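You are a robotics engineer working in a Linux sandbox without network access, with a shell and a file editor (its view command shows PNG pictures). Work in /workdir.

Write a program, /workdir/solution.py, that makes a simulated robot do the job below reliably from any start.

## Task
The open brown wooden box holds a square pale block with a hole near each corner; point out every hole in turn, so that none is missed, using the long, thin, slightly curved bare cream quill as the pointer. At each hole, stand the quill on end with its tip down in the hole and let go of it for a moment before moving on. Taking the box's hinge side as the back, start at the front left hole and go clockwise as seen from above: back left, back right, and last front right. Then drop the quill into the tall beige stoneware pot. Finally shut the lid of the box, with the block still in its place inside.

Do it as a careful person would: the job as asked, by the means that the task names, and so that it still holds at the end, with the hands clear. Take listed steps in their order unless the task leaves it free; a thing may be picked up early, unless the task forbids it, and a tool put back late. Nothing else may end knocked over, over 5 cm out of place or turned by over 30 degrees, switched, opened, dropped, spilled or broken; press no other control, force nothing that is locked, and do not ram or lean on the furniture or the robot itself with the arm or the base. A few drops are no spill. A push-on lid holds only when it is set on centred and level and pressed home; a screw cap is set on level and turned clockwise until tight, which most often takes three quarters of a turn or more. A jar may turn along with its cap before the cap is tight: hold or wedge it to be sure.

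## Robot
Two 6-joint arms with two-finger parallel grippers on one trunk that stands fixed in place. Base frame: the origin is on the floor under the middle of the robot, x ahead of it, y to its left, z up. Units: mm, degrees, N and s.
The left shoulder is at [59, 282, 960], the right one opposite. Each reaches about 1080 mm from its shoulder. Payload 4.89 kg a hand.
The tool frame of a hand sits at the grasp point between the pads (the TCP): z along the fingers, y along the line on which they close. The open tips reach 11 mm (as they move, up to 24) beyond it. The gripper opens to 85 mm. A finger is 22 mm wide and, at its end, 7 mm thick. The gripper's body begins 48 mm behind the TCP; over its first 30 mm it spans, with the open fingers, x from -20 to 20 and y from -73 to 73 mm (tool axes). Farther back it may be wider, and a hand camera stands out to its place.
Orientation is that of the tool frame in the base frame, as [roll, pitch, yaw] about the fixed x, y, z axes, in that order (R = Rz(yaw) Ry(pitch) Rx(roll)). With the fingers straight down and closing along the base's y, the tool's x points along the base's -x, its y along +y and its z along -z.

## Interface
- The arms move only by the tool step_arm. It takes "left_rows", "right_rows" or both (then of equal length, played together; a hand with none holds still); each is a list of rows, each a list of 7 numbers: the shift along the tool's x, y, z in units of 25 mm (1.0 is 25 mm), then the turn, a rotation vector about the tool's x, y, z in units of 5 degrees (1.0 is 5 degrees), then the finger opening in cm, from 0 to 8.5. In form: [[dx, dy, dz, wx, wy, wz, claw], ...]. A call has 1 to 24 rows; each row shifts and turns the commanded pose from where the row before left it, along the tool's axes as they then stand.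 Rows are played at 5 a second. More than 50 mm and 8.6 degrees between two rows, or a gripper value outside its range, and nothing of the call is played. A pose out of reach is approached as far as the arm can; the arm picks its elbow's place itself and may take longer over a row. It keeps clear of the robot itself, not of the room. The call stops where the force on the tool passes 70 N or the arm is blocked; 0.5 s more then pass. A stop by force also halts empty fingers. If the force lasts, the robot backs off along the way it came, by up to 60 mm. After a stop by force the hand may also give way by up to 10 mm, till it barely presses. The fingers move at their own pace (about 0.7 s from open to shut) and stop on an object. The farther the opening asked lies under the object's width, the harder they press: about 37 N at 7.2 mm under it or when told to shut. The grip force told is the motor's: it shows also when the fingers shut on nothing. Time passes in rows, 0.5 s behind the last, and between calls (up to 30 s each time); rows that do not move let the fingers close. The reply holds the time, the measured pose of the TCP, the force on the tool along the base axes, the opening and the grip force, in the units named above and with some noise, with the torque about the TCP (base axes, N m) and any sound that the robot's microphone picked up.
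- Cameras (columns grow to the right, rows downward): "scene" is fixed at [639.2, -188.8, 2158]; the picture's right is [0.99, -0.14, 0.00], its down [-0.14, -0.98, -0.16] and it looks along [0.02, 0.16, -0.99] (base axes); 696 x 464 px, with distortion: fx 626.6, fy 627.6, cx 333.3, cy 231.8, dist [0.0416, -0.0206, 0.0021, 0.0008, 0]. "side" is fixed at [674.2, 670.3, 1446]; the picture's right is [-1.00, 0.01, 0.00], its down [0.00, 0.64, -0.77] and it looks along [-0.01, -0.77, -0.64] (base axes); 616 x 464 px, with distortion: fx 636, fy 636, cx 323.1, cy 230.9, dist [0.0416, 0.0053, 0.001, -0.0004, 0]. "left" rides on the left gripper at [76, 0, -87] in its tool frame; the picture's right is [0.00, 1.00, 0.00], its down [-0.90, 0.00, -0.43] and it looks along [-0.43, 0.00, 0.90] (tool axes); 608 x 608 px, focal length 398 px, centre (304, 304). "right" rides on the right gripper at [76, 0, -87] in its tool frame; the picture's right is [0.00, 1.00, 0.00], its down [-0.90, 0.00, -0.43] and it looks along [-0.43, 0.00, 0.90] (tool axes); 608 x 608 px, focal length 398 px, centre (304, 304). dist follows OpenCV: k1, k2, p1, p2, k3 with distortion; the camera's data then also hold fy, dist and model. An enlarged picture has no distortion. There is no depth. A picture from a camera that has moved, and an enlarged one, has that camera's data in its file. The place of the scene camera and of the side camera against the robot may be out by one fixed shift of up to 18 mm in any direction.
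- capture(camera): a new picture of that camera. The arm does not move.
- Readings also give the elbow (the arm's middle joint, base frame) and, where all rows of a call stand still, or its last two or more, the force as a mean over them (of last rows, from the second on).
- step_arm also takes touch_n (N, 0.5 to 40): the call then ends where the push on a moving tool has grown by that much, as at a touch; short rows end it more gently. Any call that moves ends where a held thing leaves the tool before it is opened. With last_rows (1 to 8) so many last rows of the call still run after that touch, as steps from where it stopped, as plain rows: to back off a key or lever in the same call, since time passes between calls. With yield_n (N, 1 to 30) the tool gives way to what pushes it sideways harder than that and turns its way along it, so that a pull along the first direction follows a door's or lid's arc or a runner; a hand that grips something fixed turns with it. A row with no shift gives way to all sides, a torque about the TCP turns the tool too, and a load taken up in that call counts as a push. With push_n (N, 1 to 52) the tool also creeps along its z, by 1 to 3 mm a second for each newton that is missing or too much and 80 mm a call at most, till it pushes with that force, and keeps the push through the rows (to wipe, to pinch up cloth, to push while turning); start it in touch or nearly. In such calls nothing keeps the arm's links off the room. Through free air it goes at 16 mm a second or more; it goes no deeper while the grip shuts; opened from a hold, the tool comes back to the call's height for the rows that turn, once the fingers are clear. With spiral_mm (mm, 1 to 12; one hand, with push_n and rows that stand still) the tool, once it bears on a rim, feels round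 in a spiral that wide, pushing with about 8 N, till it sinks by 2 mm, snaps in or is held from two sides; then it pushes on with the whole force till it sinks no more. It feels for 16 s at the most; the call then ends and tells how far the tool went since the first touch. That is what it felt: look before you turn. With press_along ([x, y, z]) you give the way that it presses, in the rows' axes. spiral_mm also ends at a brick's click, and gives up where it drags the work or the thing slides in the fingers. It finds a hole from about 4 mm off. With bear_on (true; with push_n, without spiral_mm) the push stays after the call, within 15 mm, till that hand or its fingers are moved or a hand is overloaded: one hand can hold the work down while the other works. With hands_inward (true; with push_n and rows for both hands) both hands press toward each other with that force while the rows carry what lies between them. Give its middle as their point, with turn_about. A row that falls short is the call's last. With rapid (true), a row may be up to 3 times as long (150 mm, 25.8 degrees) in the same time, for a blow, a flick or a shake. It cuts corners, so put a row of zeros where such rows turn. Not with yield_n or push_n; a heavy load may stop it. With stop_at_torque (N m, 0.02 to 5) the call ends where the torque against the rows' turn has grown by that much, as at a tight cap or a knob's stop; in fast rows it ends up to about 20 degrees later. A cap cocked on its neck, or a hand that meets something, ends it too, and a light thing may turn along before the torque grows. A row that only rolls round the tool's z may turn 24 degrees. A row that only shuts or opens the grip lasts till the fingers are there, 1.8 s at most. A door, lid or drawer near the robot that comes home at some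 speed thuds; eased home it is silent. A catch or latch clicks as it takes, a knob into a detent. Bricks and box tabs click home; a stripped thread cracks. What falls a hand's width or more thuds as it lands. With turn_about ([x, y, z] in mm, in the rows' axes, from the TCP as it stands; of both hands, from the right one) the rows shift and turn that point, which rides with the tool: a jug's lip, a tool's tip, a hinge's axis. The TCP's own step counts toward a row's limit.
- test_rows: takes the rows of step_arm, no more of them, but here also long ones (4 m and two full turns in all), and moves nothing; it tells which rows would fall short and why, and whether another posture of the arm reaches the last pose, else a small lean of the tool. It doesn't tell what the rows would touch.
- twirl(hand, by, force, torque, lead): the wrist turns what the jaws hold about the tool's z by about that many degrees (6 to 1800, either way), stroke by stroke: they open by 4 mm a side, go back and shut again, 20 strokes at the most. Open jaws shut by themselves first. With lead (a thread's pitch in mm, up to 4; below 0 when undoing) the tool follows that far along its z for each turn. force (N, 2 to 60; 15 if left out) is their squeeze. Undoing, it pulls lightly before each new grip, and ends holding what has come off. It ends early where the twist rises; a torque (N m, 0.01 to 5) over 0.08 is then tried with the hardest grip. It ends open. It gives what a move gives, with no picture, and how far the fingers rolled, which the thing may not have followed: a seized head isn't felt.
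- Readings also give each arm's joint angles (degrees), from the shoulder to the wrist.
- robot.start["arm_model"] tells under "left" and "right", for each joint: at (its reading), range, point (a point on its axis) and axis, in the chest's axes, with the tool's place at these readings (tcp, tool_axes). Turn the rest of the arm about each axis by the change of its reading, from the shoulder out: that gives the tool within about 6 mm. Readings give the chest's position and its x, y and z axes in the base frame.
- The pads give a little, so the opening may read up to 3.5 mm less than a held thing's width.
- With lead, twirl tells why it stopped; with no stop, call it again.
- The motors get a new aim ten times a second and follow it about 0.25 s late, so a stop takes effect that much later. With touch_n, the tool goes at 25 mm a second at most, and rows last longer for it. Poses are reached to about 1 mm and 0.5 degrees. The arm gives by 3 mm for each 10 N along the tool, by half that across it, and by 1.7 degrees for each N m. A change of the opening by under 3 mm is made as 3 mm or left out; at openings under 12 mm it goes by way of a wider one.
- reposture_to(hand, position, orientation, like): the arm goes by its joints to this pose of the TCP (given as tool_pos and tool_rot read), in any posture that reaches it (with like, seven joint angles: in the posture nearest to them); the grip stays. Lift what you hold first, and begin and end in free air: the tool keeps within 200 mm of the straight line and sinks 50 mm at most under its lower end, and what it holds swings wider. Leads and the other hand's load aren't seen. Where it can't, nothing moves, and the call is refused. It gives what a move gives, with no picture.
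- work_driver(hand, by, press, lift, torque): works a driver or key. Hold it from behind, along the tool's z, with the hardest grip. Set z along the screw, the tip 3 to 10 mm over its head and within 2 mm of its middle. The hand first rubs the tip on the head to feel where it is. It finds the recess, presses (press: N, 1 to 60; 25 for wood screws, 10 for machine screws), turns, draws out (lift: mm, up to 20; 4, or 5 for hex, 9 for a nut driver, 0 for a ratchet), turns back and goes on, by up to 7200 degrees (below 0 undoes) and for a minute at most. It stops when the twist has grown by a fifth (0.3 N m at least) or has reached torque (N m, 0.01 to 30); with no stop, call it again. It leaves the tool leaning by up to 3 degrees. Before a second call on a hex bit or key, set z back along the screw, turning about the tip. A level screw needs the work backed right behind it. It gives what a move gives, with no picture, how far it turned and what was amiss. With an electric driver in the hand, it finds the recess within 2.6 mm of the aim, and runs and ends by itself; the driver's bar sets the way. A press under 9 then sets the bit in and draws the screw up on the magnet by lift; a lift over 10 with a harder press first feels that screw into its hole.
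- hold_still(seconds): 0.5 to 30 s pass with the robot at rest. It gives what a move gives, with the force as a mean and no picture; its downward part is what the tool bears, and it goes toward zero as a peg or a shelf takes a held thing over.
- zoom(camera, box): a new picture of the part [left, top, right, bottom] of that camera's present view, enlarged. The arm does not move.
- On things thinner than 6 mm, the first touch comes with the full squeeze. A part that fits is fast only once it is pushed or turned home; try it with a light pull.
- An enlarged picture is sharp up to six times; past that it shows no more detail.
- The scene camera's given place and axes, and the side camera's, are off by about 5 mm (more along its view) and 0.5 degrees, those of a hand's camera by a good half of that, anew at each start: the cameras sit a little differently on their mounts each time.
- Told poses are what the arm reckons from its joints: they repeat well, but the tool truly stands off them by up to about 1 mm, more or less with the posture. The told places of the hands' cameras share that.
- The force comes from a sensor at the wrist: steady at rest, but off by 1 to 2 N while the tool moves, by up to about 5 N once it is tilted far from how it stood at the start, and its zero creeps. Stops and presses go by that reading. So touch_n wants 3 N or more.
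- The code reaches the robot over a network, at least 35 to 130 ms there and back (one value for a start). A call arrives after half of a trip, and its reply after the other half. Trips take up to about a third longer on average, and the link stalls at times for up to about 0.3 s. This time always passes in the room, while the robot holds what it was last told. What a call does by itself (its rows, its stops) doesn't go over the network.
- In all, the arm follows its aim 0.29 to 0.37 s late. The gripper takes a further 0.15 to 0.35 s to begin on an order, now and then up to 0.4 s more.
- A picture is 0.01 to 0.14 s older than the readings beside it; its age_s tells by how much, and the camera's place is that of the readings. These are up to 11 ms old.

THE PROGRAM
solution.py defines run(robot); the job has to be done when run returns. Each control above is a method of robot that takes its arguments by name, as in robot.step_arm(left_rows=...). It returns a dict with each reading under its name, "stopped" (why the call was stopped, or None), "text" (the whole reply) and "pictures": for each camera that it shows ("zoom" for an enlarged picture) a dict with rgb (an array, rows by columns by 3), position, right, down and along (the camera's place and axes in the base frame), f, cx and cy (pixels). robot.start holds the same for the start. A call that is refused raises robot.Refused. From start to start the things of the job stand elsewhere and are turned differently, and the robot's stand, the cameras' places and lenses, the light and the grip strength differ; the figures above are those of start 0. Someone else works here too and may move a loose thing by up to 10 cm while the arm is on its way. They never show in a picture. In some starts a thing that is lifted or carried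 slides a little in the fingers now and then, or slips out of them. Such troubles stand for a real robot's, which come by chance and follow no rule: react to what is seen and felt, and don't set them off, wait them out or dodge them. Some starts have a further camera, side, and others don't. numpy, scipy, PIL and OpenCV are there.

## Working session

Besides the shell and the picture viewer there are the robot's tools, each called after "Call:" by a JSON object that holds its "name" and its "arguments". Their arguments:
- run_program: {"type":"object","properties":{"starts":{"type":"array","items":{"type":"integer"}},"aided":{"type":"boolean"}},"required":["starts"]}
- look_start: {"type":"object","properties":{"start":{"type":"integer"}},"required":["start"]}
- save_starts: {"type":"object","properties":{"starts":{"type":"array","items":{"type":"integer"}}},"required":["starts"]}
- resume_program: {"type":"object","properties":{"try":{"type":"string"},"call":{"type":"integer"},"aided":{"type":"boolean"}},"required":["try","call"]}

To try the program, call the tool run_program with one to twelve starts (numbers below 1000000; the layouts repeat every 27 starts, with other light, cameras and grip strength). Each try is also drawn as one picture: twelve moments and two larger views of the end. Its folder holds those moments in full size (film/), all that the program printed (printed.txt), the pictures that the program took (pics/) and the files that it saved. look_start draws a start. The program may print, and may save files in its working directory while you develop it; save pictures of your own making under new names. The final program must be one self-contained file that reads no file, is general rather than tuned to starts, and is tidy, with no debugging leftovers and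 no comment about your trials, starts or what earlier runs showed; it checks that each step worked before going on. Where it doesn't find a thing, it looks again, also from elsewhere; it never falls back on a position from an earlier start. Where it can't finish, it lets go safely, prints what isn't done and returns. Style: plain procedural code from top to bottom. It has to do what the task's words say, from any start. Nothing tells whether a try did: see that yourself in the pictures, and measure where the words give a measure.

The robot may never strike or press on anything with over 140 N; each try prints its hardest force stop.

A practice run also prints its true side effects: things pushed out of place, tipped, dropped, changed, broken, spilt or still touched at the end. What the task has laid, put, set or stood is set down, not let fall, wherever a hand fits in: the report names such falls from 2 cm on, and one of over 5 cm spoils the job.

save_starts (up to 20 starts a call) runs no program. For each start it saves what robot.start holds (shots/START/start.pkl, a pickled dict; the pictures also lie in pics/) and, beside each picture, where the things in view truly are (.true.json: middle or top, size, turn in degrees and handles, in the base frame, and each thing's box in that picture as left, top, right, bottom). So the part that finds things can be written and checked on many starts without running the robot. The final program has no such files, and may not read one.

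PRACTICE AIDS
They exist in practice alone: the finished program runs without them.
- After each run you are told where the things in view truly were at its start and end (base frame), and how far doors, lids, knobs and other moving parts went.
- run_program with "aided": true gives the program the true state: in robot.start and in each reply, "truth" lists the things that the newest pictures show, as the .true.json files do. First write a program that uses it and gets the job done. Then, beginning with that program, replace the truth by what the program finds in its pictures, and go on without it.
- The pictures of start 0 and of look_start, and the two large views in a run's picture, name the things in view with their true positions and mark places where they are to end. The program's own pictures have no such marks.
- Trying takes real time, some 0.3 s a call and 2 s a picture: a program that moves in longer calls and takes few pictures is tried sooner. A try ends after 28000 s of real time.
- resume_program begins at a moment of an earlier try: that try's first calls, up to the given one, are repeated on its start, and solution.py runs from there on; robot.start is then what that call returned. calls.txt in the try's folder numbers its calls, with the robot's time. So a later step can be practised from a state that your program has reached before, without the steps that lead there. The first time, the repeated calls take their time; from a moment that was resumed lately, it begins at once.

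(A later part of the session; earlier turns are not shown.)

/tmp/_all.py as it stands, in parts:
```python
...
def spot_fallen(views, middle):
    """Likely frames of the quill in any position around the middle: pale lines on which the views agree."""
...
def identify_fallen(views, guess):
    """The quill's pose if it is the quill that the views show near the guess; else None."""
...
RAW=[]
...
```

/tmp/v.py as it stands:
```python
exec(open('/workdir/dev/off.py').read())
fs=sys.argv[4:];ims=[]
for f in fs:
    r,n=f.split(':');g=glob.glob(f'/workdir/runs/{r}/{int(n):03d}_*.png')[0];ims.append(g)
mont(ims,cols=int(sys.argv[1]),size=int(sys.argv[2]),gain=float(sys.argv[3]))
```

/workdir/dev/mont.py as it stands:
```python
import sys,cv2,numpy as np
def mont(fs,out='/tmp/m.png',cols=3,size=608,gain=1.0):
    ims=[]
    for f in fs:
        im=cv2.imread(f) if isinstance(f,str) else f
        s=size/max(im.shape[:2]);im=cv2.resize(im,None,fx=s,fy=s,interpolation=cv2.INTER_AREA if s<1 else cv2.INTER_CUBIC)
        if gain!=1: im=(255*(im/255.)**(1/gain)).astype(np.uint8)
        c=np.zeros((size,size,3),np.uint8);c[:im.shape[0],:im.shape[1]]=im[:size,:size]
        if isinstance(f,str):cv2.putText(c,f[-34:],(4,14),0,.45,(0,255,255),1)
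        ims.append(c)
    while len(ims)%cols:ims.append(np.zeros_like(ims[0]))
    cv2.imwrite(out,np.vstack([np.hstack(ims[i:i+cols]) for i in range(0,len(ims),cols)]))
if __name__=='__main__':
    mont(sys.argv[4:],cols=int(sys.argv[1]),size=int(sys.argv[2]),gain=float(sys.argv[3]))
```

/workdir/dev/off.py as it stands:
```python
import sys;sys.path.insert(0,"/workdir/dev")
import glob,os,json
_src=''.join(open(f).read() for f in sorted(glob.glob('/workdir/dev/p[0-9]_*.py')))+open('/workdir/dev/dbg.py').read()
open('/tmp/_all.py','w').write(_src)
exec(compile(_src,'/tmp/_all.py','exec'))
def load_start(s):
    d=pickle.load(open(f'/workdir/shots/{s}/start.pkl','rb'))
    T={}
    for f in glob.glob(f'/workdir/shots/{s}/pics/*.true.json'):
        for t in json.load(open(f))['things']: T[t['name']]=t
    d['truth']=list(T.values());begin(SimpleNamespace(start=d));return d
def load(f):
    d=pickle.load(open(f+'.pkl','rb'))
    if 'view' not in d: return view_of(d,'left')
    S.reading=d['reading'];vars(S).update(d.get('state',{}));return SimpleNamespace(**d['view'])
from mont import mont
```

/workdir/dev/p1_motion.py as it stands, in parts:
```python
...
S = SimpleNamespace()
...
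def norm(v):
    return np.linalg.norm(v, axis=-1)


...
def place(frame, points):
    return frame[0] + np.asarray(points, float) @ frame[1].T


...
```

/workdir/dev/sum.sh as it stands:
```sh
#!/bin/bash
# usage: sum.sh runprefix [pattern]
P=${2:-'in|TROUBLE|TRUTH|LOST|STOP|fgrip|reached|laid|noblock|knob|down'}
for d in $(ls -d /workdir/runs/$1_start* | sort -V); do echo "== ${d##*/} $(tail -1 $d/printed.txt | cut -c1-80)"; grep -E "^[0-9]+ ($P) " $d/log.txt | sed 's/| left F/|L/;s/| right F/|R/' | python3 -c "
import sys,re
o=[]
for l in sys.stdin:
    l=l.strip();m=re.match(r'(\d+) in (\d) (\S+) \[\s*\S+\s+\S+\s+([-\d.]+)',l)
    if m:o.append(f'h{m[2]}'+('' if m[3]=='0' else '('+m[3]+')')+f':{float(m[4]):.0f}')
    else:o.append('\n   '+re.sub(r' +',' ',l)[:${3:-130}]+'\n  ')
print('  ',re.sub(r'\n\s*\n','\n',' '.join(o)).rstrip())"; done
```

Call:
{"name": "run_program", "arguments": {"starts": [0,1,4,10,13,17], "aided": true}}

```text
start 0: the program ran to its end; ended at 523 s after 361 calls; force stops 0; side effects: none; picture: runs/021_start0/film.png
truly, at the start (base frame, mm): curved long quill middle [716.0, 117.0, 762.0], turned -86.0 degrees; first jig hole top [811.0, 169.0, 771.0], turned -90.0 degrees; third jig hole top [849.0, 169.0, 771.0], turned -90.0 degrees; fourth jig hole top [849.0, 131.0, 771.0], turned -90.0 degrees; second jig hole top [811.0, 131.0, 771.0], turned -90.0 degrees; stoneware feather pot middle [830.0, -304.0, 822.0], turned -6.0 degrees; chair box lid middle [882.0, 150.0, 882.0], turned to 92.1 degrees (shut 0.0, open 105.0)
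truly, at the end (base frame, mm): curved long quill middle [819.0, 130.0, 813.0], turned 178.0 degrees; first jig hole top [808.0, 170.0, 771.0], turned -89.0 degrees; third jig hole top [846.0, 171.0, 771.0], turned -89.0 degrees; fourth jig hole top [847.0, 133.0, 771.0], turned -89.0 degrees; second jig hole top [809.0, 132.0, 771.0], turned -89.0 degrees; stoneware feather pot middle [830.0, -304.0, 822.0], turned -6.0 degrees; chair box lid middle [883.0, 150.0, 882.0], turned to 92.7 degrees (shut 0.0, open 105.0)
truly, parts that move: chair box lid turns from 0 (shut) to 105 (open) degrees: 92.1 at the start, 92.1 to 92.7 on the way, 92.7 at the end
Trouble: the quill has left the fingers
Trouble: the quill isn't found
Trouble: the quill isn't found
Trouble: the quill isn't found
Not done (the quill isn't found): pointing out the front right hole, dropping the quill into the pot, shutting the lid.

start 1: the program ran to its end; ended at 839 s after 529 calls; force stops 0; side effects: none; picture: runs/021_start1/film.png
truly, at the start (base frame, mm): curved long quill middle [807.0, 91.0, 762.0], turned -81.0 degrees; first jig hole top [811.0, 269.0, 771.0], turned -90.0 degrees; third jig hole top [849.0, 269.0, 771.0], turned -90.0 degrees; fourth jig hole top [849.0, 231.0, 771.0], turned -90.0 degrees; second jig hole top [811.0, 231.0, 771.0], turned -90.0 degrees; stoneware feather pot middle [778.0, -77.0, 822.0], turned -139.0 degrees; chair box lid middle [882.0, 250.0, 882.0], turned to 92.1 degrees (shut 0.0, open 105.0)
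truly, at the end (base frame, mm): curved long quill middle [819.0, 231.0, 813.0], turned -175.0 degrees; first jig hole top [809.0, 271.0, 771.0], turned -91.0 degrees; third jig hole top [847.0, 270.0, 771.0], turned -91.0 degrees; fourth jig hole top [847.0, 232.0, 771.0], turned -91.0 degrees; second jig hole top [809.0, 233.0, 771.0], turned -91.0 degrees; stoneware feather pot middle [778.0, -77.0, 822.0], turned -139.0 degrees; chair box lid middle [883.0, 250.0, 882.0], turned to 93.1 degrees (shut 0.0, open 105.0)
truly, parts that move: chair box lid turns from 0 (shut) to 105 (open) degrees: 92.1 at the start, 92.1 to 93.1 on the way, 93.1 at the end
Trouble: the fingers missed the quill
Trouble: the quill has left the fingers
Trouble: the fingers missed the quill
Trouble: no hand can get at the fallen quill
Trouble: the quill is no longer where it was seen
Trouble: the quill has left the fingers
Trouble: the quill isn't found
Trouble: the quill isn't found
Trouble: the fingers missed the quill
Trouble: the quill isn't found
Not done (the quill isn't found): pointing out the front right hole, dropping the quill into the pot, shutting the lid.

start 4: the program ran to its end; ended at 287 s after 155 calls; force stops 0; side effects: none; picture: runs/021_start4/film.png
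truly, at the start (base frame, mm): curved long quill middle [839.0, -55.0, 762.0], turned 37.0 degrees; first jig hole top [811.0, 219.0, 771.0], turned -90.0 degrees; third jig hole top [849.0, 219.0, 771.0], turned -90.0 degrees; fourth jig hole top [849.0, 181.0, 771.0], turned -90.0 degrees; second jig hole top [811.0, 181.0, 771.0], turned -90.0 degrees; stoneware feather pot middle [695.0, -189.0, 822.0], turned -68.0 degrees; chair box lid middle [882.0, 200.0, 882.0], turned to 92.1 degrees (shut 0.0, open 105.0)
truly, at the end (base frame, mm): curved long quill middle [844.0, 207.0, 784.0], turned 106.0 degrees; first jig hole top [811.0, 219.0, 771.0], turned -90.0 degrees; third jig hole top [849.0, 219.0, 771.0], turned -90.0 degrees; fourth jig hole top [849.0, 181.0, 771.0], turned -90.0 degrees; second jig hole top [811.0, 181.0, 771.0], turned -90.0 degrees; stoneware feather pot middle [695.0, -189.0, 822.0], turned -68.0 degrees; chair box lid middle [882.0, 200.0, 882.0], turned to 92.1 degrees (shut 0.0, open 105.0)
truly, parts that move: chair box lid turns from 0 (shut) to 105 (open) degrees: 92.1 at the start, 92.1 to 92.1 on the way, 92.1 at the end
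Trouble: the quill has left the fingers
Trouble: no hand can get at the fallen quill
Trouble: no hand can get at the fallen quill
Trouble: no hand can get at the fallen quill
Not done (no hand can get at the fallen quill): pointing out the front left hole, pointing out the back left hole, pointing out the back right hole, pointing out the front right hole, dropping the quill into the pot, shutting the lid.

start 10: the program ran to its end; ended at 408 s after 237 calls; force stops 0; side effects: none; picture: runs/021_start10/film.png
truly, at the start (base frame, mm): curved long quill middle [732.0, -13.0, 762.0], turned 121.0 degrees; first jig hole top [811.0, 169.0, 771.0], turned -90.0 degrees; third jig hole top [849.0, 169.0, 771.0], turned -90.0 degrees; fourth jig hole top [849.0, 131.0, 771.0], turned -90.0 degrees; second jig hole top [811.0, 131.0, 771.0], turned -90.0 degrees; stoneware feather pot middle [793.0, -282.0, 822.0], turned 132.0 degrees; chair box lid middle [882.0, 150.0, 882.0], turned to 92.1 degrees (shut 0.0, open 105.0)
truly, at the end (base frame, mm): curved long quill middle [829.0, 132.0, 785.0], turned -128.0 degrees; first jig hole top [810.0, 167.0, 771.0], turned -89.0 degrees; third jig hole top [848.0, 168.0, 771.0], turned -89.0 degrees; fourth jig hole top [848.0, 130.0, 771.0], turned -89.0 degrees; second jig hole top [810.0, 129.0, 771.0], turned -89.0 degrees; stoneware feather pot middle [793.0, -282.0, 822.0], turned 132.0 degrees; chair box lid middle [883.0, 150.0, 882.0], turned to 92.6 degrees (shut 0.0, open 105.0)
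truly, parts that move: chair box lid turns from 0 (shut) to 105 (open) degrees: 92.1 at the start, 92.1 to 92.6 on the way, 92.6 at the end
Trouble: the quill has left the fingers
Trouble: no hand can get at the fallen quill
Trouble: the quill isn't found
Trouble: no hand can get at the fallen quill
Trouble: no hand can get at the fallen quill
Not done (no hand can get at the fallen quill): pointing out the back right hole, pointing out the front right hole, dropping the quill into the pot, shutting the lid.

start 13: the program ran to its end; ended at 471 s after 322 calls; force stops 0; side effects: none; picture: runs/021_start13/film.png
truly, at the start (base frame, mm): curved long quill middle [778.0, 14.0, 762.0], turned -34.0 degrees; first jig hole top [861.0, 219.0, 771.0], turned -90.0 degrees; third jig hole top [899.0, 219.0, 771.0], turned -90.0 degrees; fourth jig hole top [899.0, 181.0, 771.0], turned -90.0 degrees; second jig hole top [861.0, 181.0, 771.0], turned -90.0 degrees; stoneware feather pot middle [796.0, -381.0, 822.0], turned 108.0 degrees; chair box lid middle [932.0, 200.0, 882.0], turned to 92.1 degrees (shut 0.0, open 105.0)
truly, at the end (base frame, mm): curved long quill middle [886.0, 197.0, 785.0], turned -57.0 degrees; first jig hole top [861.0, 219.0, 771.0], turned -90.0 degrees; third jig hole top [899.0, 219.0, 771.0], turned -90.0 degrees; fourth jig hole top [899.0, 181.0, 771.0], turned -90.0 degrees; second jig hole top [861.0, 181.0, 771.0], turned -90.0 degrees; stoneware feather pot middle [796.0, -381.0, 822.0], turned 108.0 degrees; chair box lid middle [932.0, 200.0, 882.0], turned to 92.1 degrees (shut 0.0, open 105.0)
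truly, parts that move: chair box lid turns from 0 (shut) to 105 (open) degrees: 92.1 at the start, 92.1 to 92.1 on the way, 92.1 at the end
Trouble: the quill has left the fingers
Trouble: the quill isn't found
Trouble: the quill isn't found
Trouble: the quill isn't found
Not done (the quill isn't found): pointing out the front left hole, pointing out the back left hole, pointing out the back right hole, pointing out the front right hole, dropping the quill into the pot, shutting the lid.

start 17: the program ran to its end; ended at 841 s after 567 calls; force stops 0; side effects: feather pheasant tipped; feather down tan was pushed out of place; feather barred was pushed out of place; feather small pointed was pushed out of place; feather pheasant was pushed out of place; picture: runs/021_start17/film.png
truly, at the start (base frame, mm): curved long quill middle [638.0, -176.0, 762.0], turned 78.0 degrees; first jig hole top [761.0, 219.0, 771.0], turned -90.0 degrees; third jig hole top [799.0, 219.0, 771.0], turned -90.0 degrees; fourth jig hole top [799.0, 181.0, 771.0], turned -90.0 degrees; second jig hole top [761.0, 181.0, 771.0], turned -90.0 degrees; stoneware feather pot middle [751.0, 44.0, 822.0], turned 51.0 degrees; chair box lid middle [832.0, 200.0, 882.0], turned to 92.1 degrees (shut 0.0, open 105.0)
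truly, at the end (base frame, mm): curved long quill middle [815.0, 191.0, 830.0], turned -5.0 degrees; first jig hole top [763.0, 227.0, 771.0], turned -84.0 degrees; third jig hole top [801.0, 231.0, 771.0], turned -84.0 degrees; fourth jig hole top [805.0, 193.0, 771.0], turned -84.0 degrees; second jig hole top [767.0, 189.0, 771.0], turned -84.0 degrees; stoneware feather pot middle [751.0, 44.0, 822.0], turned 51.0 degrees; chair box lid middle [833.0, 200.0, 882.0], turned to 93.0 degrees (shut 0.0, open 105.0)
truly, parts that move: chair box lid turns from 0 (shut) to 105 (open) degrees: 92.1 at the start, 92.1 to 93 on the way, 93 at the end
Trouble: the quill has left the fingers
Trouble: the quill isn't found
Trouble: the fingers missed the quill
Trouble: the quill is no longer where it was seen
Trouble: the quill is no longer where it was seen
Trouble: the fingers missed the quill
Trouble: the quill is no longer where it was seen
Not done (the quill is no longer where it was seen): pointing out the back right hole, pointing out the front right hole, dropping the quill into the pot, shutting the lid.
```

```bash
cd /workdir; dev/sum.sh 021 'in|TROUBLE|TRUTH|SABOTAGE|fgrip|reached|laid|noblock|knob|knobseen' 110
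```

```text
== 021_start0 Not done (the quill isn't found): pointing out the front right hole, dropping th
   h0:-14 h1:-12 h2:-12 
   232 SABOTAGE [ -2.96 -19.3 15.74] [-0. 0.05 1. ]
   235 TROUBLE point_out the quill has left the fingers
   235 TRUTH ([819.0, 130.0, 813.0], 178.0, 135)
   336 TROUBLE point_out the quill isn't found
   336 TRUTH ([819.0, 130.0, 813.0], 178.0, 135)
   426 TROUBLE point_out the quill isn't found
   426 TRUTH ([819.0, 130.0, 813.0], 178.0, 135)
   515 TROUBLE point_out the quill isn't found
   515 TRUTH ([819.0, 130.0, 813.0], 178.0, 135)
== 021_start1 Not done (the quill isn't found): pointing out the front right hole, dropping th
   
   119 TROUBLE point_out the fingers missed the quill
   119 TRUTH ([814.0, 93.0, 762.0], -81.0, 0)
   h0:-12 
   183 SABOTAGE [-11.45 19.45 16.49] [-0.01 0.05 1. ]
   187 TROUBLE point_out the quill has left the fingers
   187 TRUTH ([818.0, 261.0, 813.0], 176.0, 146)
   219 fgrip 5.8 left [ 15.41 -48.34 93.66] [ 0.91 -0.14 -0.4 ] [ 0.06 0.97 -0.22]
   238 reached [ 3.51 -0.95 -1.62] |L [0.0, -3.1, -2.6] w 13.6 0.1
   245 TROUBLE point_out the fingers missed the quill
   245 TRUTH ([818.0, 261.0, 813.0], 176.0, 146)
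   277 TROUBLE point_out no hand can get at the fallen quill
   277 TRUTH ([818.0, 261.0, 813.0], 176.0, 146)
   308 fgrip 6.28 left [-49.92 8.98 77.63] [-0.07 0.01 -1. ] [-0.99 0.07 0.07]
   320 reached [-0.05 -0.17 -2.99] |L [-0.2, -0.2, 0.0] w 13.9 0.1
   340 laid [ 0.07 -0.55 -0.85] [758.38 110.82 771.4 ] |L [-2.3, -1.0, -0.5] w 2.7 34.7
   369 TROUBLE point_out the quill is no longer where it was seen
   369 TRUTH ([732.0, 201.0, 762.0], 121.0, 180)
   h1:-12 h2:-13 
   475 SABOTAGE [ 15.86 -19.51 6.47] [-0.27 -0.08 0.96]
   479 TROUBLE point_out the quill has left the fingers
   479 TRUTH ([819.0, 231.0, 813.0], -175.0, 102)
   585 TROUBLE point_out the quill isn't found
   585 TRUTH ([819.0, 231.0, 813.0], -175.0, 102)
   681 TROUBLE point_out the quill isn't found
   681 TRUTH ([819.0, 231.0, 813.0], -175.0, 102)
   704 fgrip 4.83 left [18.39 -0.12 94.04] [ 0.87 -0.15 -0.46] [-0.07 0.9 -0.43]
   720 reached [ 2.52 -1.21 -2.09] |L [-0.1, -3.7, -2.4] w 14.5 0.2
   727 TROUBLE point_out the fingers missed the quill
   727 TRUTH ([819.0, 231.0, 813.0], -175.0, 102)
   831 TROUBLE point_out the quill isn't found
   831 TRUTH ([819.0, 231.0, 813.0], -175.0, 102)
== 021_start4 Not done (no hand can get at the fallen quill): pointing out the front left hole
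   
   148 laid [-0.12 -0.23 -0.64] [839.35 -53.18 761.95] |R [0.6, 0.5, 1.5] w 4.3 17.0
   190 SABOTAGE [-34.94 -78.24 96.59] [0.31 0.39 0.86]
   193 TROUBLE point_out the quill has left the fingers
   193 TRUTH ([844.0, 207.0, 784.0], 106.0, 90)
   222 TROUBLE point_out no hand can get at the fallen quill
   222 TRUTH ([844.0, 207.0, 784.0], 106.0, 90)
   249 TROUBLE point_out no hand can get at the fallen quill
   249 TRUTH ([844.0, 207.0, 784.0], 106.0, 90)
   276 TROUBLE point_out no hand can get at the fallen quill
   276 TRUTH ([844.0, 207.0, 784.0], 106.0, 90)
== 021_start10 Not done (no hand can get at the fallen quill): pointing out the back right hole
   h0:-12 h1:-12 
   213 SABOTAGE [18.87 -3.71 15.9 ] [-0.01 0.05 1. ]
   217 TROUBLE point_out the quill has left the fingers
   217 TRUTH ([829.0, 132.0, 785.0], -128.0, 180)
   247 TROUBLE point_out no hand can get at the fallen quill
   247 TRUTH ([829.0, 132.0, 785.0], -128.0, 180)
   349 TROUBLE point_out the quill isn't found
   349 TRUTH ([829.0, 132.0, 785.0], -128.0, 180)
   371 TROUBLE point_out no hand can get at the fallen quill
   371 TRUTH ([829.0, 132.0, 785.0], -128.0, 180)
   398 TROUBLE point_out no hand can get at the fallen quill
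   398 TRUTH ([829.0, 132.0, 785.0], -128.0, 180)
== 021_start13 Not done (the quill isn't found): pointing out the front left hole, pointing out
   
   149 SABOTAGE [-18.9 19.1 85. ] [-0.02 0.05 1. ]
   153 TROUBLE point_out the quill has left the fingers
   153 TRUTH ([886.0, 197.0, 785.0], -57.0, 46)
   266 TROUBLE point_out the quill isn't found
   266 TRUTH ([886.0, 197.0, 785.0], -57.0, 46)
   365 TROUBLE point_out the quill isn't found
   365 TRUTH ([886.0, 197.0, 785.0], -57.0, 46)
   463 TROUBLE point_out the quill isn't found
   463 TRUTH ([886.0, 197.0, 785.0], -57.0, 46)
== 021_start17 Not done (the quill is no longer where it was seen): pointing out the back right
   h0:-12 h1:-12 
   210 SABOTAGE [ 19.46 -18.53 16. ] [-0.01 0.05 1. ]
   214 TROUBLE point_out the quill has left the fingers
   214 TRUTH ([810.0, 178.0, 830.0], -11.0, 78)
   322 TROUBLE point_out the quill isn't found
   322 TRUTH ([810.0, 178.0, 830.0], -11.0, 78)
   344 fgrip 4.92 left [ 15.6 -18.51 93.24] [ 0.88 -0.39 -0.27] [ 0.12 -0.38 0.92]
   362 reached [ 2.95 -1.35 -0.68] |L [1.7, 0.2, -3.0] w 14.0 0.1
   371 TROUBLE point_out the fingers missed the quill
   371 TRUTH ([815.0, 191.0, 830.0], -5.0, 87)
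   471 TROUBLE point_out the quill is no longer where it was seen
   471 TRUTH ([815.0, 191.0, 830.0], -5.0, 87)
   593 laid [0.12 0.46 0.47] [ 770.41 -112.25 761.83] |R [0.2, 1.5, -0.3] w 3.5 25.4
   662 TROUBLE point_out the quill is no longer where it was seen
   662 TRUTH ([815.0, 191.0, 830.0], -5.0, 87)
   754 TROUBLE point_out the fingers missed the quill
   754 TRUTH ([815.0, 191.0, 830.0], -5.0, 87)
   831 TROUBLE point_out the quill is no longer where it was seen
   831 TRUTH ([815.0, 191.0, 830.0], -5.0, 87)
```

```bash
cd /workdir; for s in 0 1 4 10 13 17; do grep -E '^[0-9]+ search' runs/021_start$s/log.txt | head -1; done; f(){ grep -E '^[0-9]+ search' runs/021_start$1/log.txt | head -1 | cut -d' ' -f3- | tr ' ' '\n' | sed "s/^/021_start$1:/"; }; python3 /tmp/v.py 4 330 0.65 $(f 0) $(f 13) $(f 17) $(f 4)
```

```text
266 search 042 043 044 045
219 search 040 041 042 043
222 search 042 043 044 045
247 search 038 039 040 041
188 search 031 032 033 034
244 search 042 043 044 045
```

View /tmp/m.png

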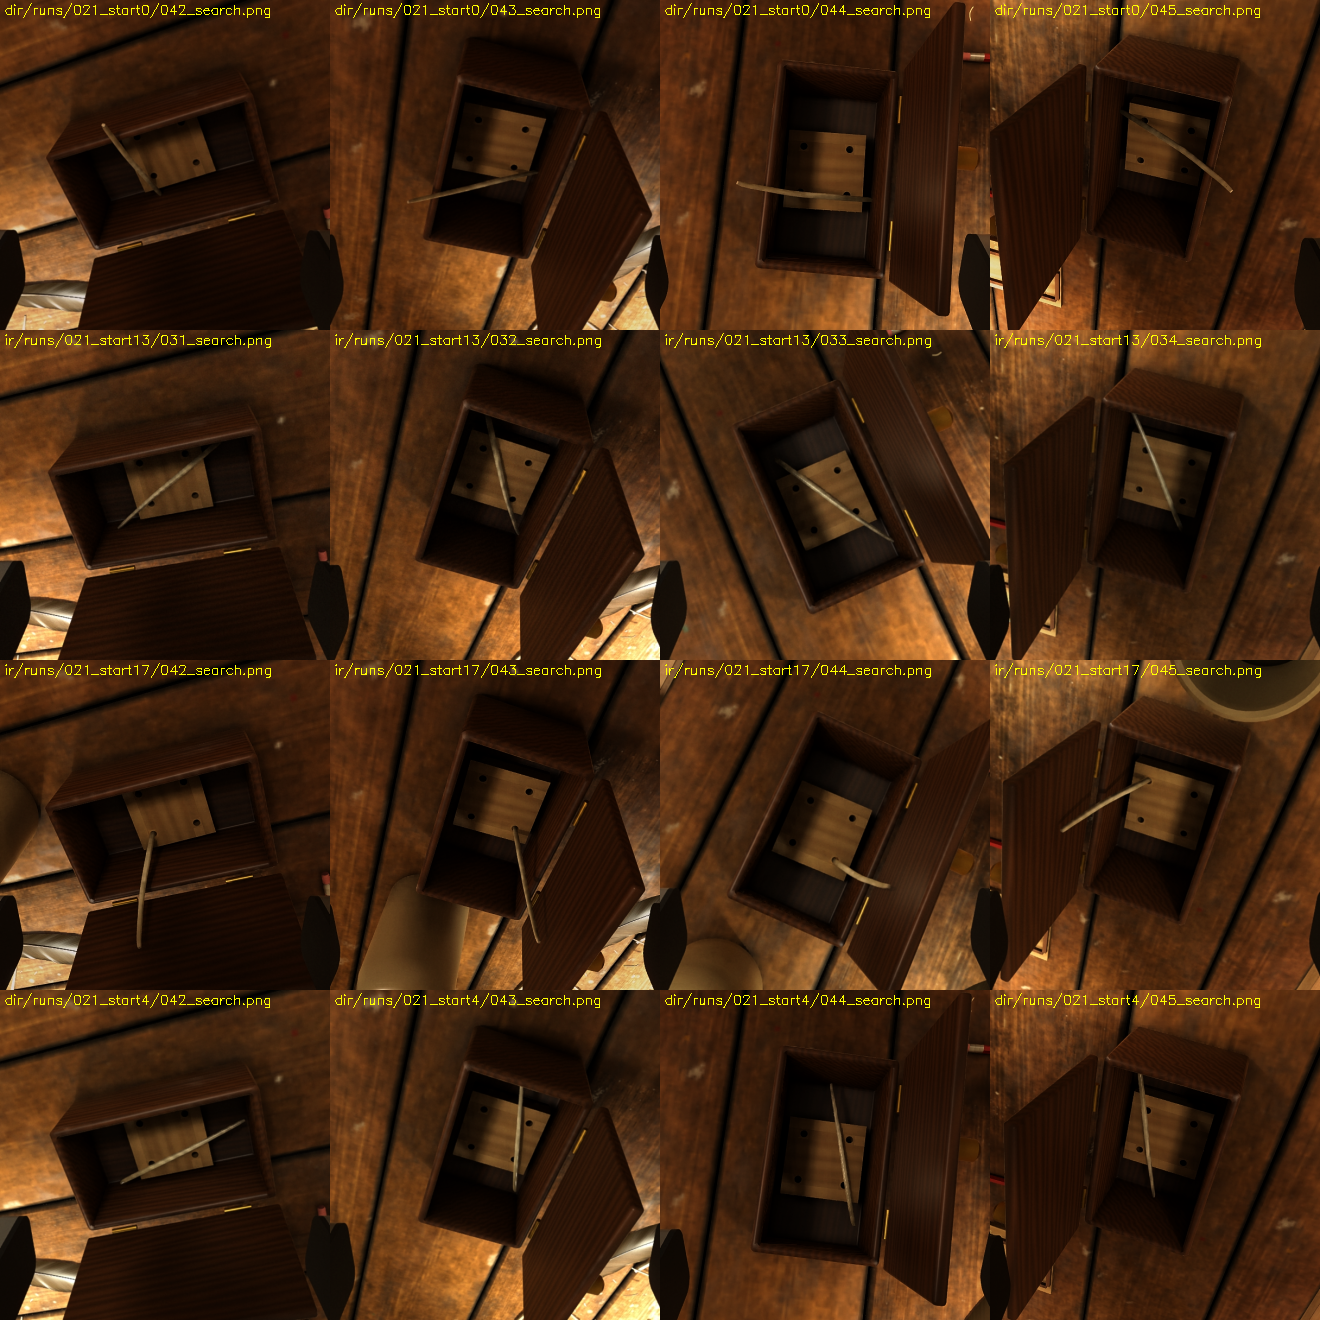

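```bash
cd /workdir; cat > /tmp/f.py <<'E'
exec(open('/workdir/dev/off.py').read())
import re,time
def cases(pat):
    for d in sorted(glob.glob(f'/workdir/runs/{pat}_start*')):
        T=None;done=set()
        L=open(d+'/log.txt').read().splitlines()
        for i,l in enumerate(L):
            if ' TRUTH ' in l and 'None' not in l:T=eval(l.split('TRUTH ')[1])
            if re.match(r'\d+ search ',l) and T:
                key=tuple(T[0])
                if sum(k[0]==key for k in done)>=2:continue
                done.add((key,i))
                vs=[load(f'{d}/{n}_search') for n in l.split()[2:]]
                yield d.split('/')[-1]+':'+l.split()[2],vs,np.array(T[0]),T[1]
def mid():
    return S.block[0] if S.lost is None or norm((S.lost-S.block[0])[:2])<120 else np.array([*S.lost[:2],S.block[0][2]])
if __name__=='__main__':
  for name,vs,c,yaw in cases(sys.argv[1]):
    RAW.clear();t0=time.time();gs=spot_fallen(vs,mid());print('==',name,c-S.block[0],yaw,round(time.time()-t0,1))
    for g,r in zip(gs,RAW):
        off=c-place(g,[60,0,0]);lat=norm(np.cross(off,g[1][:,0]))
        print('  cand lat %.0f along %.0f score %.2f'%(lat,off@g[1][:,0],r[2]),end=' ')
        if lat<8 or len(sys.argv)>2:
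            q=identify_fallen(vs,g);print('     ->',q and (place(q,[60,1.5,0])-c))
        else:print()
E
python3 /tmp/f.py 021 2>&1 | cut -c1-260 | grep -v "cand lat [0-9][0-9]"
```

```text
== 021_start0:042 [ -8.67 -21.27  29.73] 178.0 1.2
  cand lat 1 along -2 score 0.85 Traceback (most recent call last):
  File "/tmp/f.py", line 24, in <module>
    q=identify_fallen(vs,g);print('     ->',q and (place(q,[60,1.5,0])-c))
  File "/tmp/_all.py", line 1023, in identify_fallen
    DBG('fallen', place(quill, [60, 1.5, 0]), quill[1][:, 0], [(float(t.seen), float(t.open), float(t.pale), list(t.ends), t.seen > 5 and round(float(shape_error(t)), 2)) for t in traces], room_distance(points).min(), points[:, 2].min() - S.table)
    ~~~^^^^^^^^^^^^^^^^^^^^^^^^^^^^^^^^^^^^^^^^^^^^^^^^^^^^^^^^^^^^^^^^^^^^^^^^^^^^^^^^^^^^^^^^^^^^^^^^^^^^^^^^^^^^^^^^^^^^^^^^^^^^^^^^^^^^^^^^^^^^^^^^^^^^^^^^^^^^^^^^^^^^^^^^^^^^^^^^^^^^^^^^^^^^^^^^^^^^^^^^^^^^^^^^^^^^^^^^^^^^^^^^^^^^^^^^^^^^^^^^
  File "/tmp/_all.py", line 1691, in DBG
    LOG(tag,*[n[:3] for n in names],*[(list(x) if isinstance(x,dict) else x) for x in a if not(isinstance(x,SimpleNamespace) and hasattr(x,'rgb'))])
    ~~~^^^^^^^^^^^^^^^^^^^^^^^^^^^^^^^^^^^^^^^^^^^^^^^^^^^^^^^^^^^^^^^^^^^^^^^^^^^^^^^^^^^^^^^^^^^^^^^^^^^^^^^^^^^^^^^^^^^^^^^^^^^^^^^^^^^^^^^^^^^^^
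  File "/tmp/_all.py", line 1707, in LOG
    if hasattr(S.robot,'capture'):
               ^^^^^^^
AttributeError: 'types.SimpleNamespace' object has no attribute 'robot'
```

```bash
cd /workdir; sed -i 's/^import re,time/import re,time;load_start(0)/' /tmp/f.py; python3 /tmp/f.py 021 2>&1 | cut -c1-260 | grep -v "cand lat [0-9][0-9]"
```

```text
== 021_start0:042 [ -8.67 -21.27  29.73] 178.0 1.1
  cand lat 1 along -2 score 0.85 fallen [818.89 129.51 813.97] [-0.82 -0.01  0.57] [(112.0, 116.0, 110.5, [120.0], 0.56), (115.0, 116.0, 112.5, [120.0], 0.58), (109.5, 116.0, 101.5, [120.0], 0.27), (115.5, 116.0, 108.5, [120.0], 0.34)] -0.06 20.37
     -> None
== 021_start0:089 [ -8.66 -21.73  29.73] 178.0 1.1
  cand lat 1 along -0 score 0.83 fallen [819.61 129.2  813.63] [ 0.83  0.02 -0.56] [(111.5, 116.0, 109.5, [0.0], 0.41), (115.5, 116.0, 110.5, [0.0], 0.54), (99.0, 116.0, 95.0, [0.0], 0.41), (114.0, 114.5, 105.5, [0.0], 0.34)] -1.19 20.68
     -> None
== 021_start1:040 [-12.28   8.61  29.25] 176.0 1.0
  cand lat 2 along -3 score 0.84 fallen [818.91 260.18 814.57] [ 0.83 -0.01 -0.56] [(114.5, 116.0, 110.0, [0.0], 0.44), (116.0, 116.0, 114.5, [0.0], 0.33), (107.0, 116.0, 101.5, [0.0], 0.39), (112.0, 116.0, 104.5, [0.0], 0.45)] -0.27 20.84
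     -> None
== 021_start1:047 [-11.92   8.52  29.25] 176.0 0.9
  cand lat 2 along -0 score 0.83 fallen [819.27 260.39 814.49] [ 0.83 -0.01 -0.55] [(112.5, 116.0, 111.5, [0.0], 0.38), (115.0, 116.0, 98.5, [0.0], 0.35), (108.0, 116.0, 100.5, [0.0], 0.38), (104.5, 116.0, 103.5, [0.0], 0.27)] -0.84 21.1
     -> None
== 021_start1:088 [ -9.08 -20.82  29.25] -175.0 1.0
  cand lat 1 along -1 score 0.87 fallen [819.33 230.89 813.85] [-0.81 -0.09  0.58] [(110.0, 116.0, 110.0, [120.0], 0.36), (116.0, 116.0, 111.5, [120.0], 0.53), (104.5, 116.0, 102.5, [120.0], 0.37), (109.5, 116.0, 97.5, [120.0], 0.68)] -0.24 19.65
     -> None
== 021_start1:140 [ -9.21 -21.75  29.25] -175.0 0.9
  cand lat 1 along -2 score 0.87 fallen [819.31 231.12 814.67] [-0.81 -0.09  0.58] [(115.5, 116.0, 112.5, [120.0], 0.42), (112.5, 116.0, 112.5, [120.0], 0.59), (104.5, 116.0, 102.0, [120.0], 0.39), (109.0, 116.0, 102.0, [120.0], 0.67)] -0.25 20.5
     -> None
== 021_start10:038 [ -0.5  -16.08   2.64] -128.0 1.1
  cand lat 0 along 1 score 0.90 fallen [830.16 132.39 785.22] [-0.59 -0.8  -0.  ] [(97.5, 98.0, 96.5, [0.0], 0.29), (116.0, 116.0, 116.0, [0.0], 0.37), (116.0, 116.0, 115.0, [0.0], 0.3), (95.5, 95.5, 95.5, [0.0], 0.35)] 2.55 25.83
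     -> [1.16 0.39 0.22]
== 021_start10:045 [ -0.39 -15.96   2.64] -128.0 1.2
  cand lat 0 along 2 score 0.90 fallen [829.94 132.19 785.02] [-0.59 -0.8   0.  ] [(98.5, 98.5, 98.0, [0.0], 0.29), (116.0, 116.0, 116.0, [0.0], 0.41), (116.0, 116.0, 116.0, [0.0], 0.32), (95.5, 95.5, 95.5, [0.0], 0.38)] 2.27 25.47
     -> None
== 021_start13:031 [ 5.96 -3.12  1.27] -57.0 1.1
  cand lat 2 along -1 score 0.95 fallen [887.38 192.75 786.16] [ 0.51 -0.86 -0.01] [(115.5, 115.5, 113.5, [], 0.37), (116.0, 116.0, 115.5, [120.0], 0.35), (114.0, 116.0, 112.5, [120.0, 0.0], 0.54), (107.5, 107.5, 107.5, [], 0.43)] -0.41 23.69
     -> None
== 021_start13:079 [ 5.51 -2.95  1.27] -57.0 1.1
  cand lat 2 along 0 score 0.96 fallen [887.3  193.52 785.98] [ 0.51 -0.86 -0.02] [(110.5, 112.0, 110.5, [120.0], 0.33), (115.0, 115.5, 114.5, [120.0], 0.35), (114.5, 116.0, 113.5, [120.0, 0.0], 0.55), (108.0, 108.0, 108.0, [], 0.39)] -0.19 23.31
     -> None
== 021_start17:042 [ 30.43 -22.97  47.16] -11.0 1.2
  cand lat 2 along -7 score 0.86 fallen [809.88 177.37 830.07] [ 0.23 -0.08  0.97] [(107.0, 108.0, 105.5, [120.0], 0.23), (107.5, 107.5, 93.5, [120.0], 0.37), (107.5, 108.5, 107.5, [120.0], 0.22), (106.0, 106.5, 105.0, [120.0], 0.54)] -9.12 12.32
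     -> None
== 021_start17:094 [ 30.25 -22.86  47.16] -11.0 1.0
  cand lat 2 along 9 score 0.87 fallen [809.97 177.52 829.53] [ 0.22 -0.08  0.97] [(106.0, 107.0, 105.0, [120.0], 0.19), (106.0, 107.5, 94.5, [120.0], 0.36), (108.0, 108.0, 108.0, [120.0], 0.22), (107.0, 107.0, 106.5, [120.0], 0.51)] -8.59 11.79
     -> None
== 021_start17:101 [35.25 -9.86 47.16] -5.0 1.0
  cand lat 0 along -7 score 0.85 fallen [815.46 191.3  830.03] [ 0.19 -0.03  0.98] [(106.0, 107.5, 102.5, [120.0], 0.21), (107.5, 107.5, 94.0, [120.0], 0.55), (108.5, 108.5, 108.5, [120.0], 0.17), (107.5, 107.5, 107.0, [120.0], 0.25)] -8.55 11.75
     -> None
== 021_start17:141 [35.25 -9.86 47.16] -5.0 1.2
  cand lat 1 along -6 score 0.88 fallen [815.25 191.21 829.58] [ 0.19 -0.02  0.98] [(106.5, 107.5, 103.0, [120.0], 0.19), (105.5, 107.0, 94.5, [120.0], 0.4), (107.0, 107.0, 107.0, [120.0], 0.22), (106.0, 106.5, 106.0, [120.0], 0.3)] -8.14 11.34
     -> None
== 021_start4:042 [14.38  7.1   0.07] 106.0 1.1
  cand lat 2 along -3 score 0.96 fallen [843.59 207.48 784.26] [-0.27  0.96 -0.04] [(116.0, 116.0, 116.0, [120.0, 0.0], 0.38), (98.0, 98.0, 98.0, [], 0.19), (116.0, 116.0, 116.0, [0.0], 0.28), (115.0, 115.0, 115.0, [120.0], 0.32)] 0.87 19.75
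     -> [-0.41  0.48  0.26]
  cand lat 6 along -5 score 0.73 fallen [843.49 207.85 784.25] [-0.27  0.96 -0.04] [(116.0, 116.0, 116.0, [120.0, 0.0], 0.38), (98.5, 98.5, 98.5, [], 0.21), (116.0, 116.0, 116.0, [0.0], 0.27), (115.0, 115.0, 115.0, [120.0], 0.32)] 0.82 19.63
     -> [-0.51  0.85  0.25]
== 021_start4:049 [14.22  7.39  0.07] 106.0 1.0
  cand lat 3 along -2 score 0.95 fallen [843.34 207.46 785.54] [-0.27  0.96 -0.03] [(116.0, 116.0, 116.0, [120.0, 0.0], 0.34), (99.0, 99.0, 99.0, [], 0.2), (116.0, 116.0, 116.0, [120.0, 0.0], 0.31), (113.5, 113.5, 113.5, [120.0], 0.33)] 2.28 21.56
     -> [-0.66  0.46  1.54]
  cand lat 5 along -5 score 0.69 fallen [843.39 207.27 785.56] [-0.28  0.96 -0.03] [(116.0, 116.0, 116.0, [120.0, 0.0], 0.37), (98.5, 98.5, 98.5, [0.0], 0.2), (116.0, 116.0, 116.0, [120.0, 0.0], 0.31), (113.5, 113.5, 113.5, [120.0], 0.33)] 2.27 21.62
     -> [-0.61  0.27  1.56]
```

```bash
cd /workdir; grep -B1 -E '^[0-9]+ grip' runs/021_start17/log.txt | grep ident | cut -c1-120; echo; cat runs/017_start*/log.txt runs/021_start*/log.txt runs/020_start*/log.txt| grep -E '^[0-9]+ fallen' | python3 -c "
import sys,re
R=[]
for l in sys.stdin:
    m=re.match(r'\d+ fallen \[(.*?)\] \[(.*?)\] (\[.*\]) (\S+) (\S+)',l);T=eval(m[3])
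    R.append((sorted([round(t[2]/max(t[1],1),2) for t in T])[-3],sorted([t[2] for t in T])[-3],m[1]))
R.sort();print(len(R));print([r[:2] for r in R[::6]]);print([r for r in R if .45<r[0]<.85])
"; python3 /tmp/f.py 021 2>&1 | grep "cand lat [0-9][0-9]" | awk '{print $7}' | sort -n | tail -8 | tr '\n' ' '
```

```text
105 ident 026 [ 637.99 -176.27  761.54] 76.24 116.0 116.0 [0.63 0.25] 0.14
455 ident 132 [1093.9     8.    762.62] -141.83 116.0 116.0 [0.7  0.28] 0.21
561 ident 183 [1016.85  -63.78  761.56] -24.44 116.0 116.0 [1.32 0.54] 0.27
648 ident 211 [747.09 -98.12 761.56] 144.27 116.0 116.0 [0.05] 0.24
723 ident 254 [730.37 -86.85 761.55] 142.95 102.0 116.0 [0.02] 0.19
814 ident 293 [729.05 -83.57 761.55] 140.53 99.5 116.0 [0.02] 0.22

0.75 0.76 0.76 0.77 0.77 0.77 0.77 0.78 Traceback (most recent call last):
  File "<string>", line 5, in <module>
    m=re.match(r'\d+ fallen \[(.*?)\] \[(.*?)\] (\[.*\]) (\S+) (\S+)',l);T=eval(m[3])
                                                                           ~~~~^^^^^^
  File "<string>", line 1, in <module>
NameError: name 'np' is not defined
```

```bash
cd /workdir; ls; ls dev; wc -l dev/p*.py dev/dbg.py; cat dev/mk.sh; cat /tmp/x2.py
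```

```text
dev
pics
runs
shots
solution.py
start0
summ.py
base.py
dbg.py
ed.py
g.sh
mk.sh
mont.py
off.py
p1_motion.py
p2_cam.py
p3_block.py
p4_quillsee.py
p5_pick.py
p6_holes.py
p7_end.py
r.sh
sum.sh
  397 dev/p1_motion.py
  145 dev/p2_cam.py
  271 dev/p3_block.py
  212 dev/p4_quillsee.py
  278 dev/p5_pick.py
  151 dev/p6_holes.py
  205 dev/p7_end.py
   56 dev/dbg.py
 1715 total
#!/bin/bash
cd /workdir; cat dev/p[0-9]_*.py dev/dbg.py "$@" > solution.py; python3 -c "import ast;ast.parse(open('solution.py').read())"

_play=play;_rng=[None];_left=[4]
def play(hand,poses,rest=1,**options):
    if _rng[0] is None:_rng[0]=np.random.default_rng(int(S.reading['left_tool_pos'][0]*10))
    if S.holder==hand and _left[0] and len(poses)>2 and not options:
        k=_rng[0].integers(len(poses));Q=compose(poses[k],S.grasp);m=local(S.box,place(Q,[60,0,0]))
        if np.all(np.abs(m[:2])<BOX_HALF+35) and Q[0][2]>S.block[0][2]+3 and _rng[0].random()<0.3:
            _left[0]-=1;_play(hand,poses[:k+1],rest=0)
            LOG('SABOTAGE',Q[0]-S.block[0],Q[1][:,0])
            S.robot.step_arm(**{hand+'_rows':[[0]*6+[0.9]]*5});poses=[]
            rest=6
    return _play(hand,poses,rest,**options)
```

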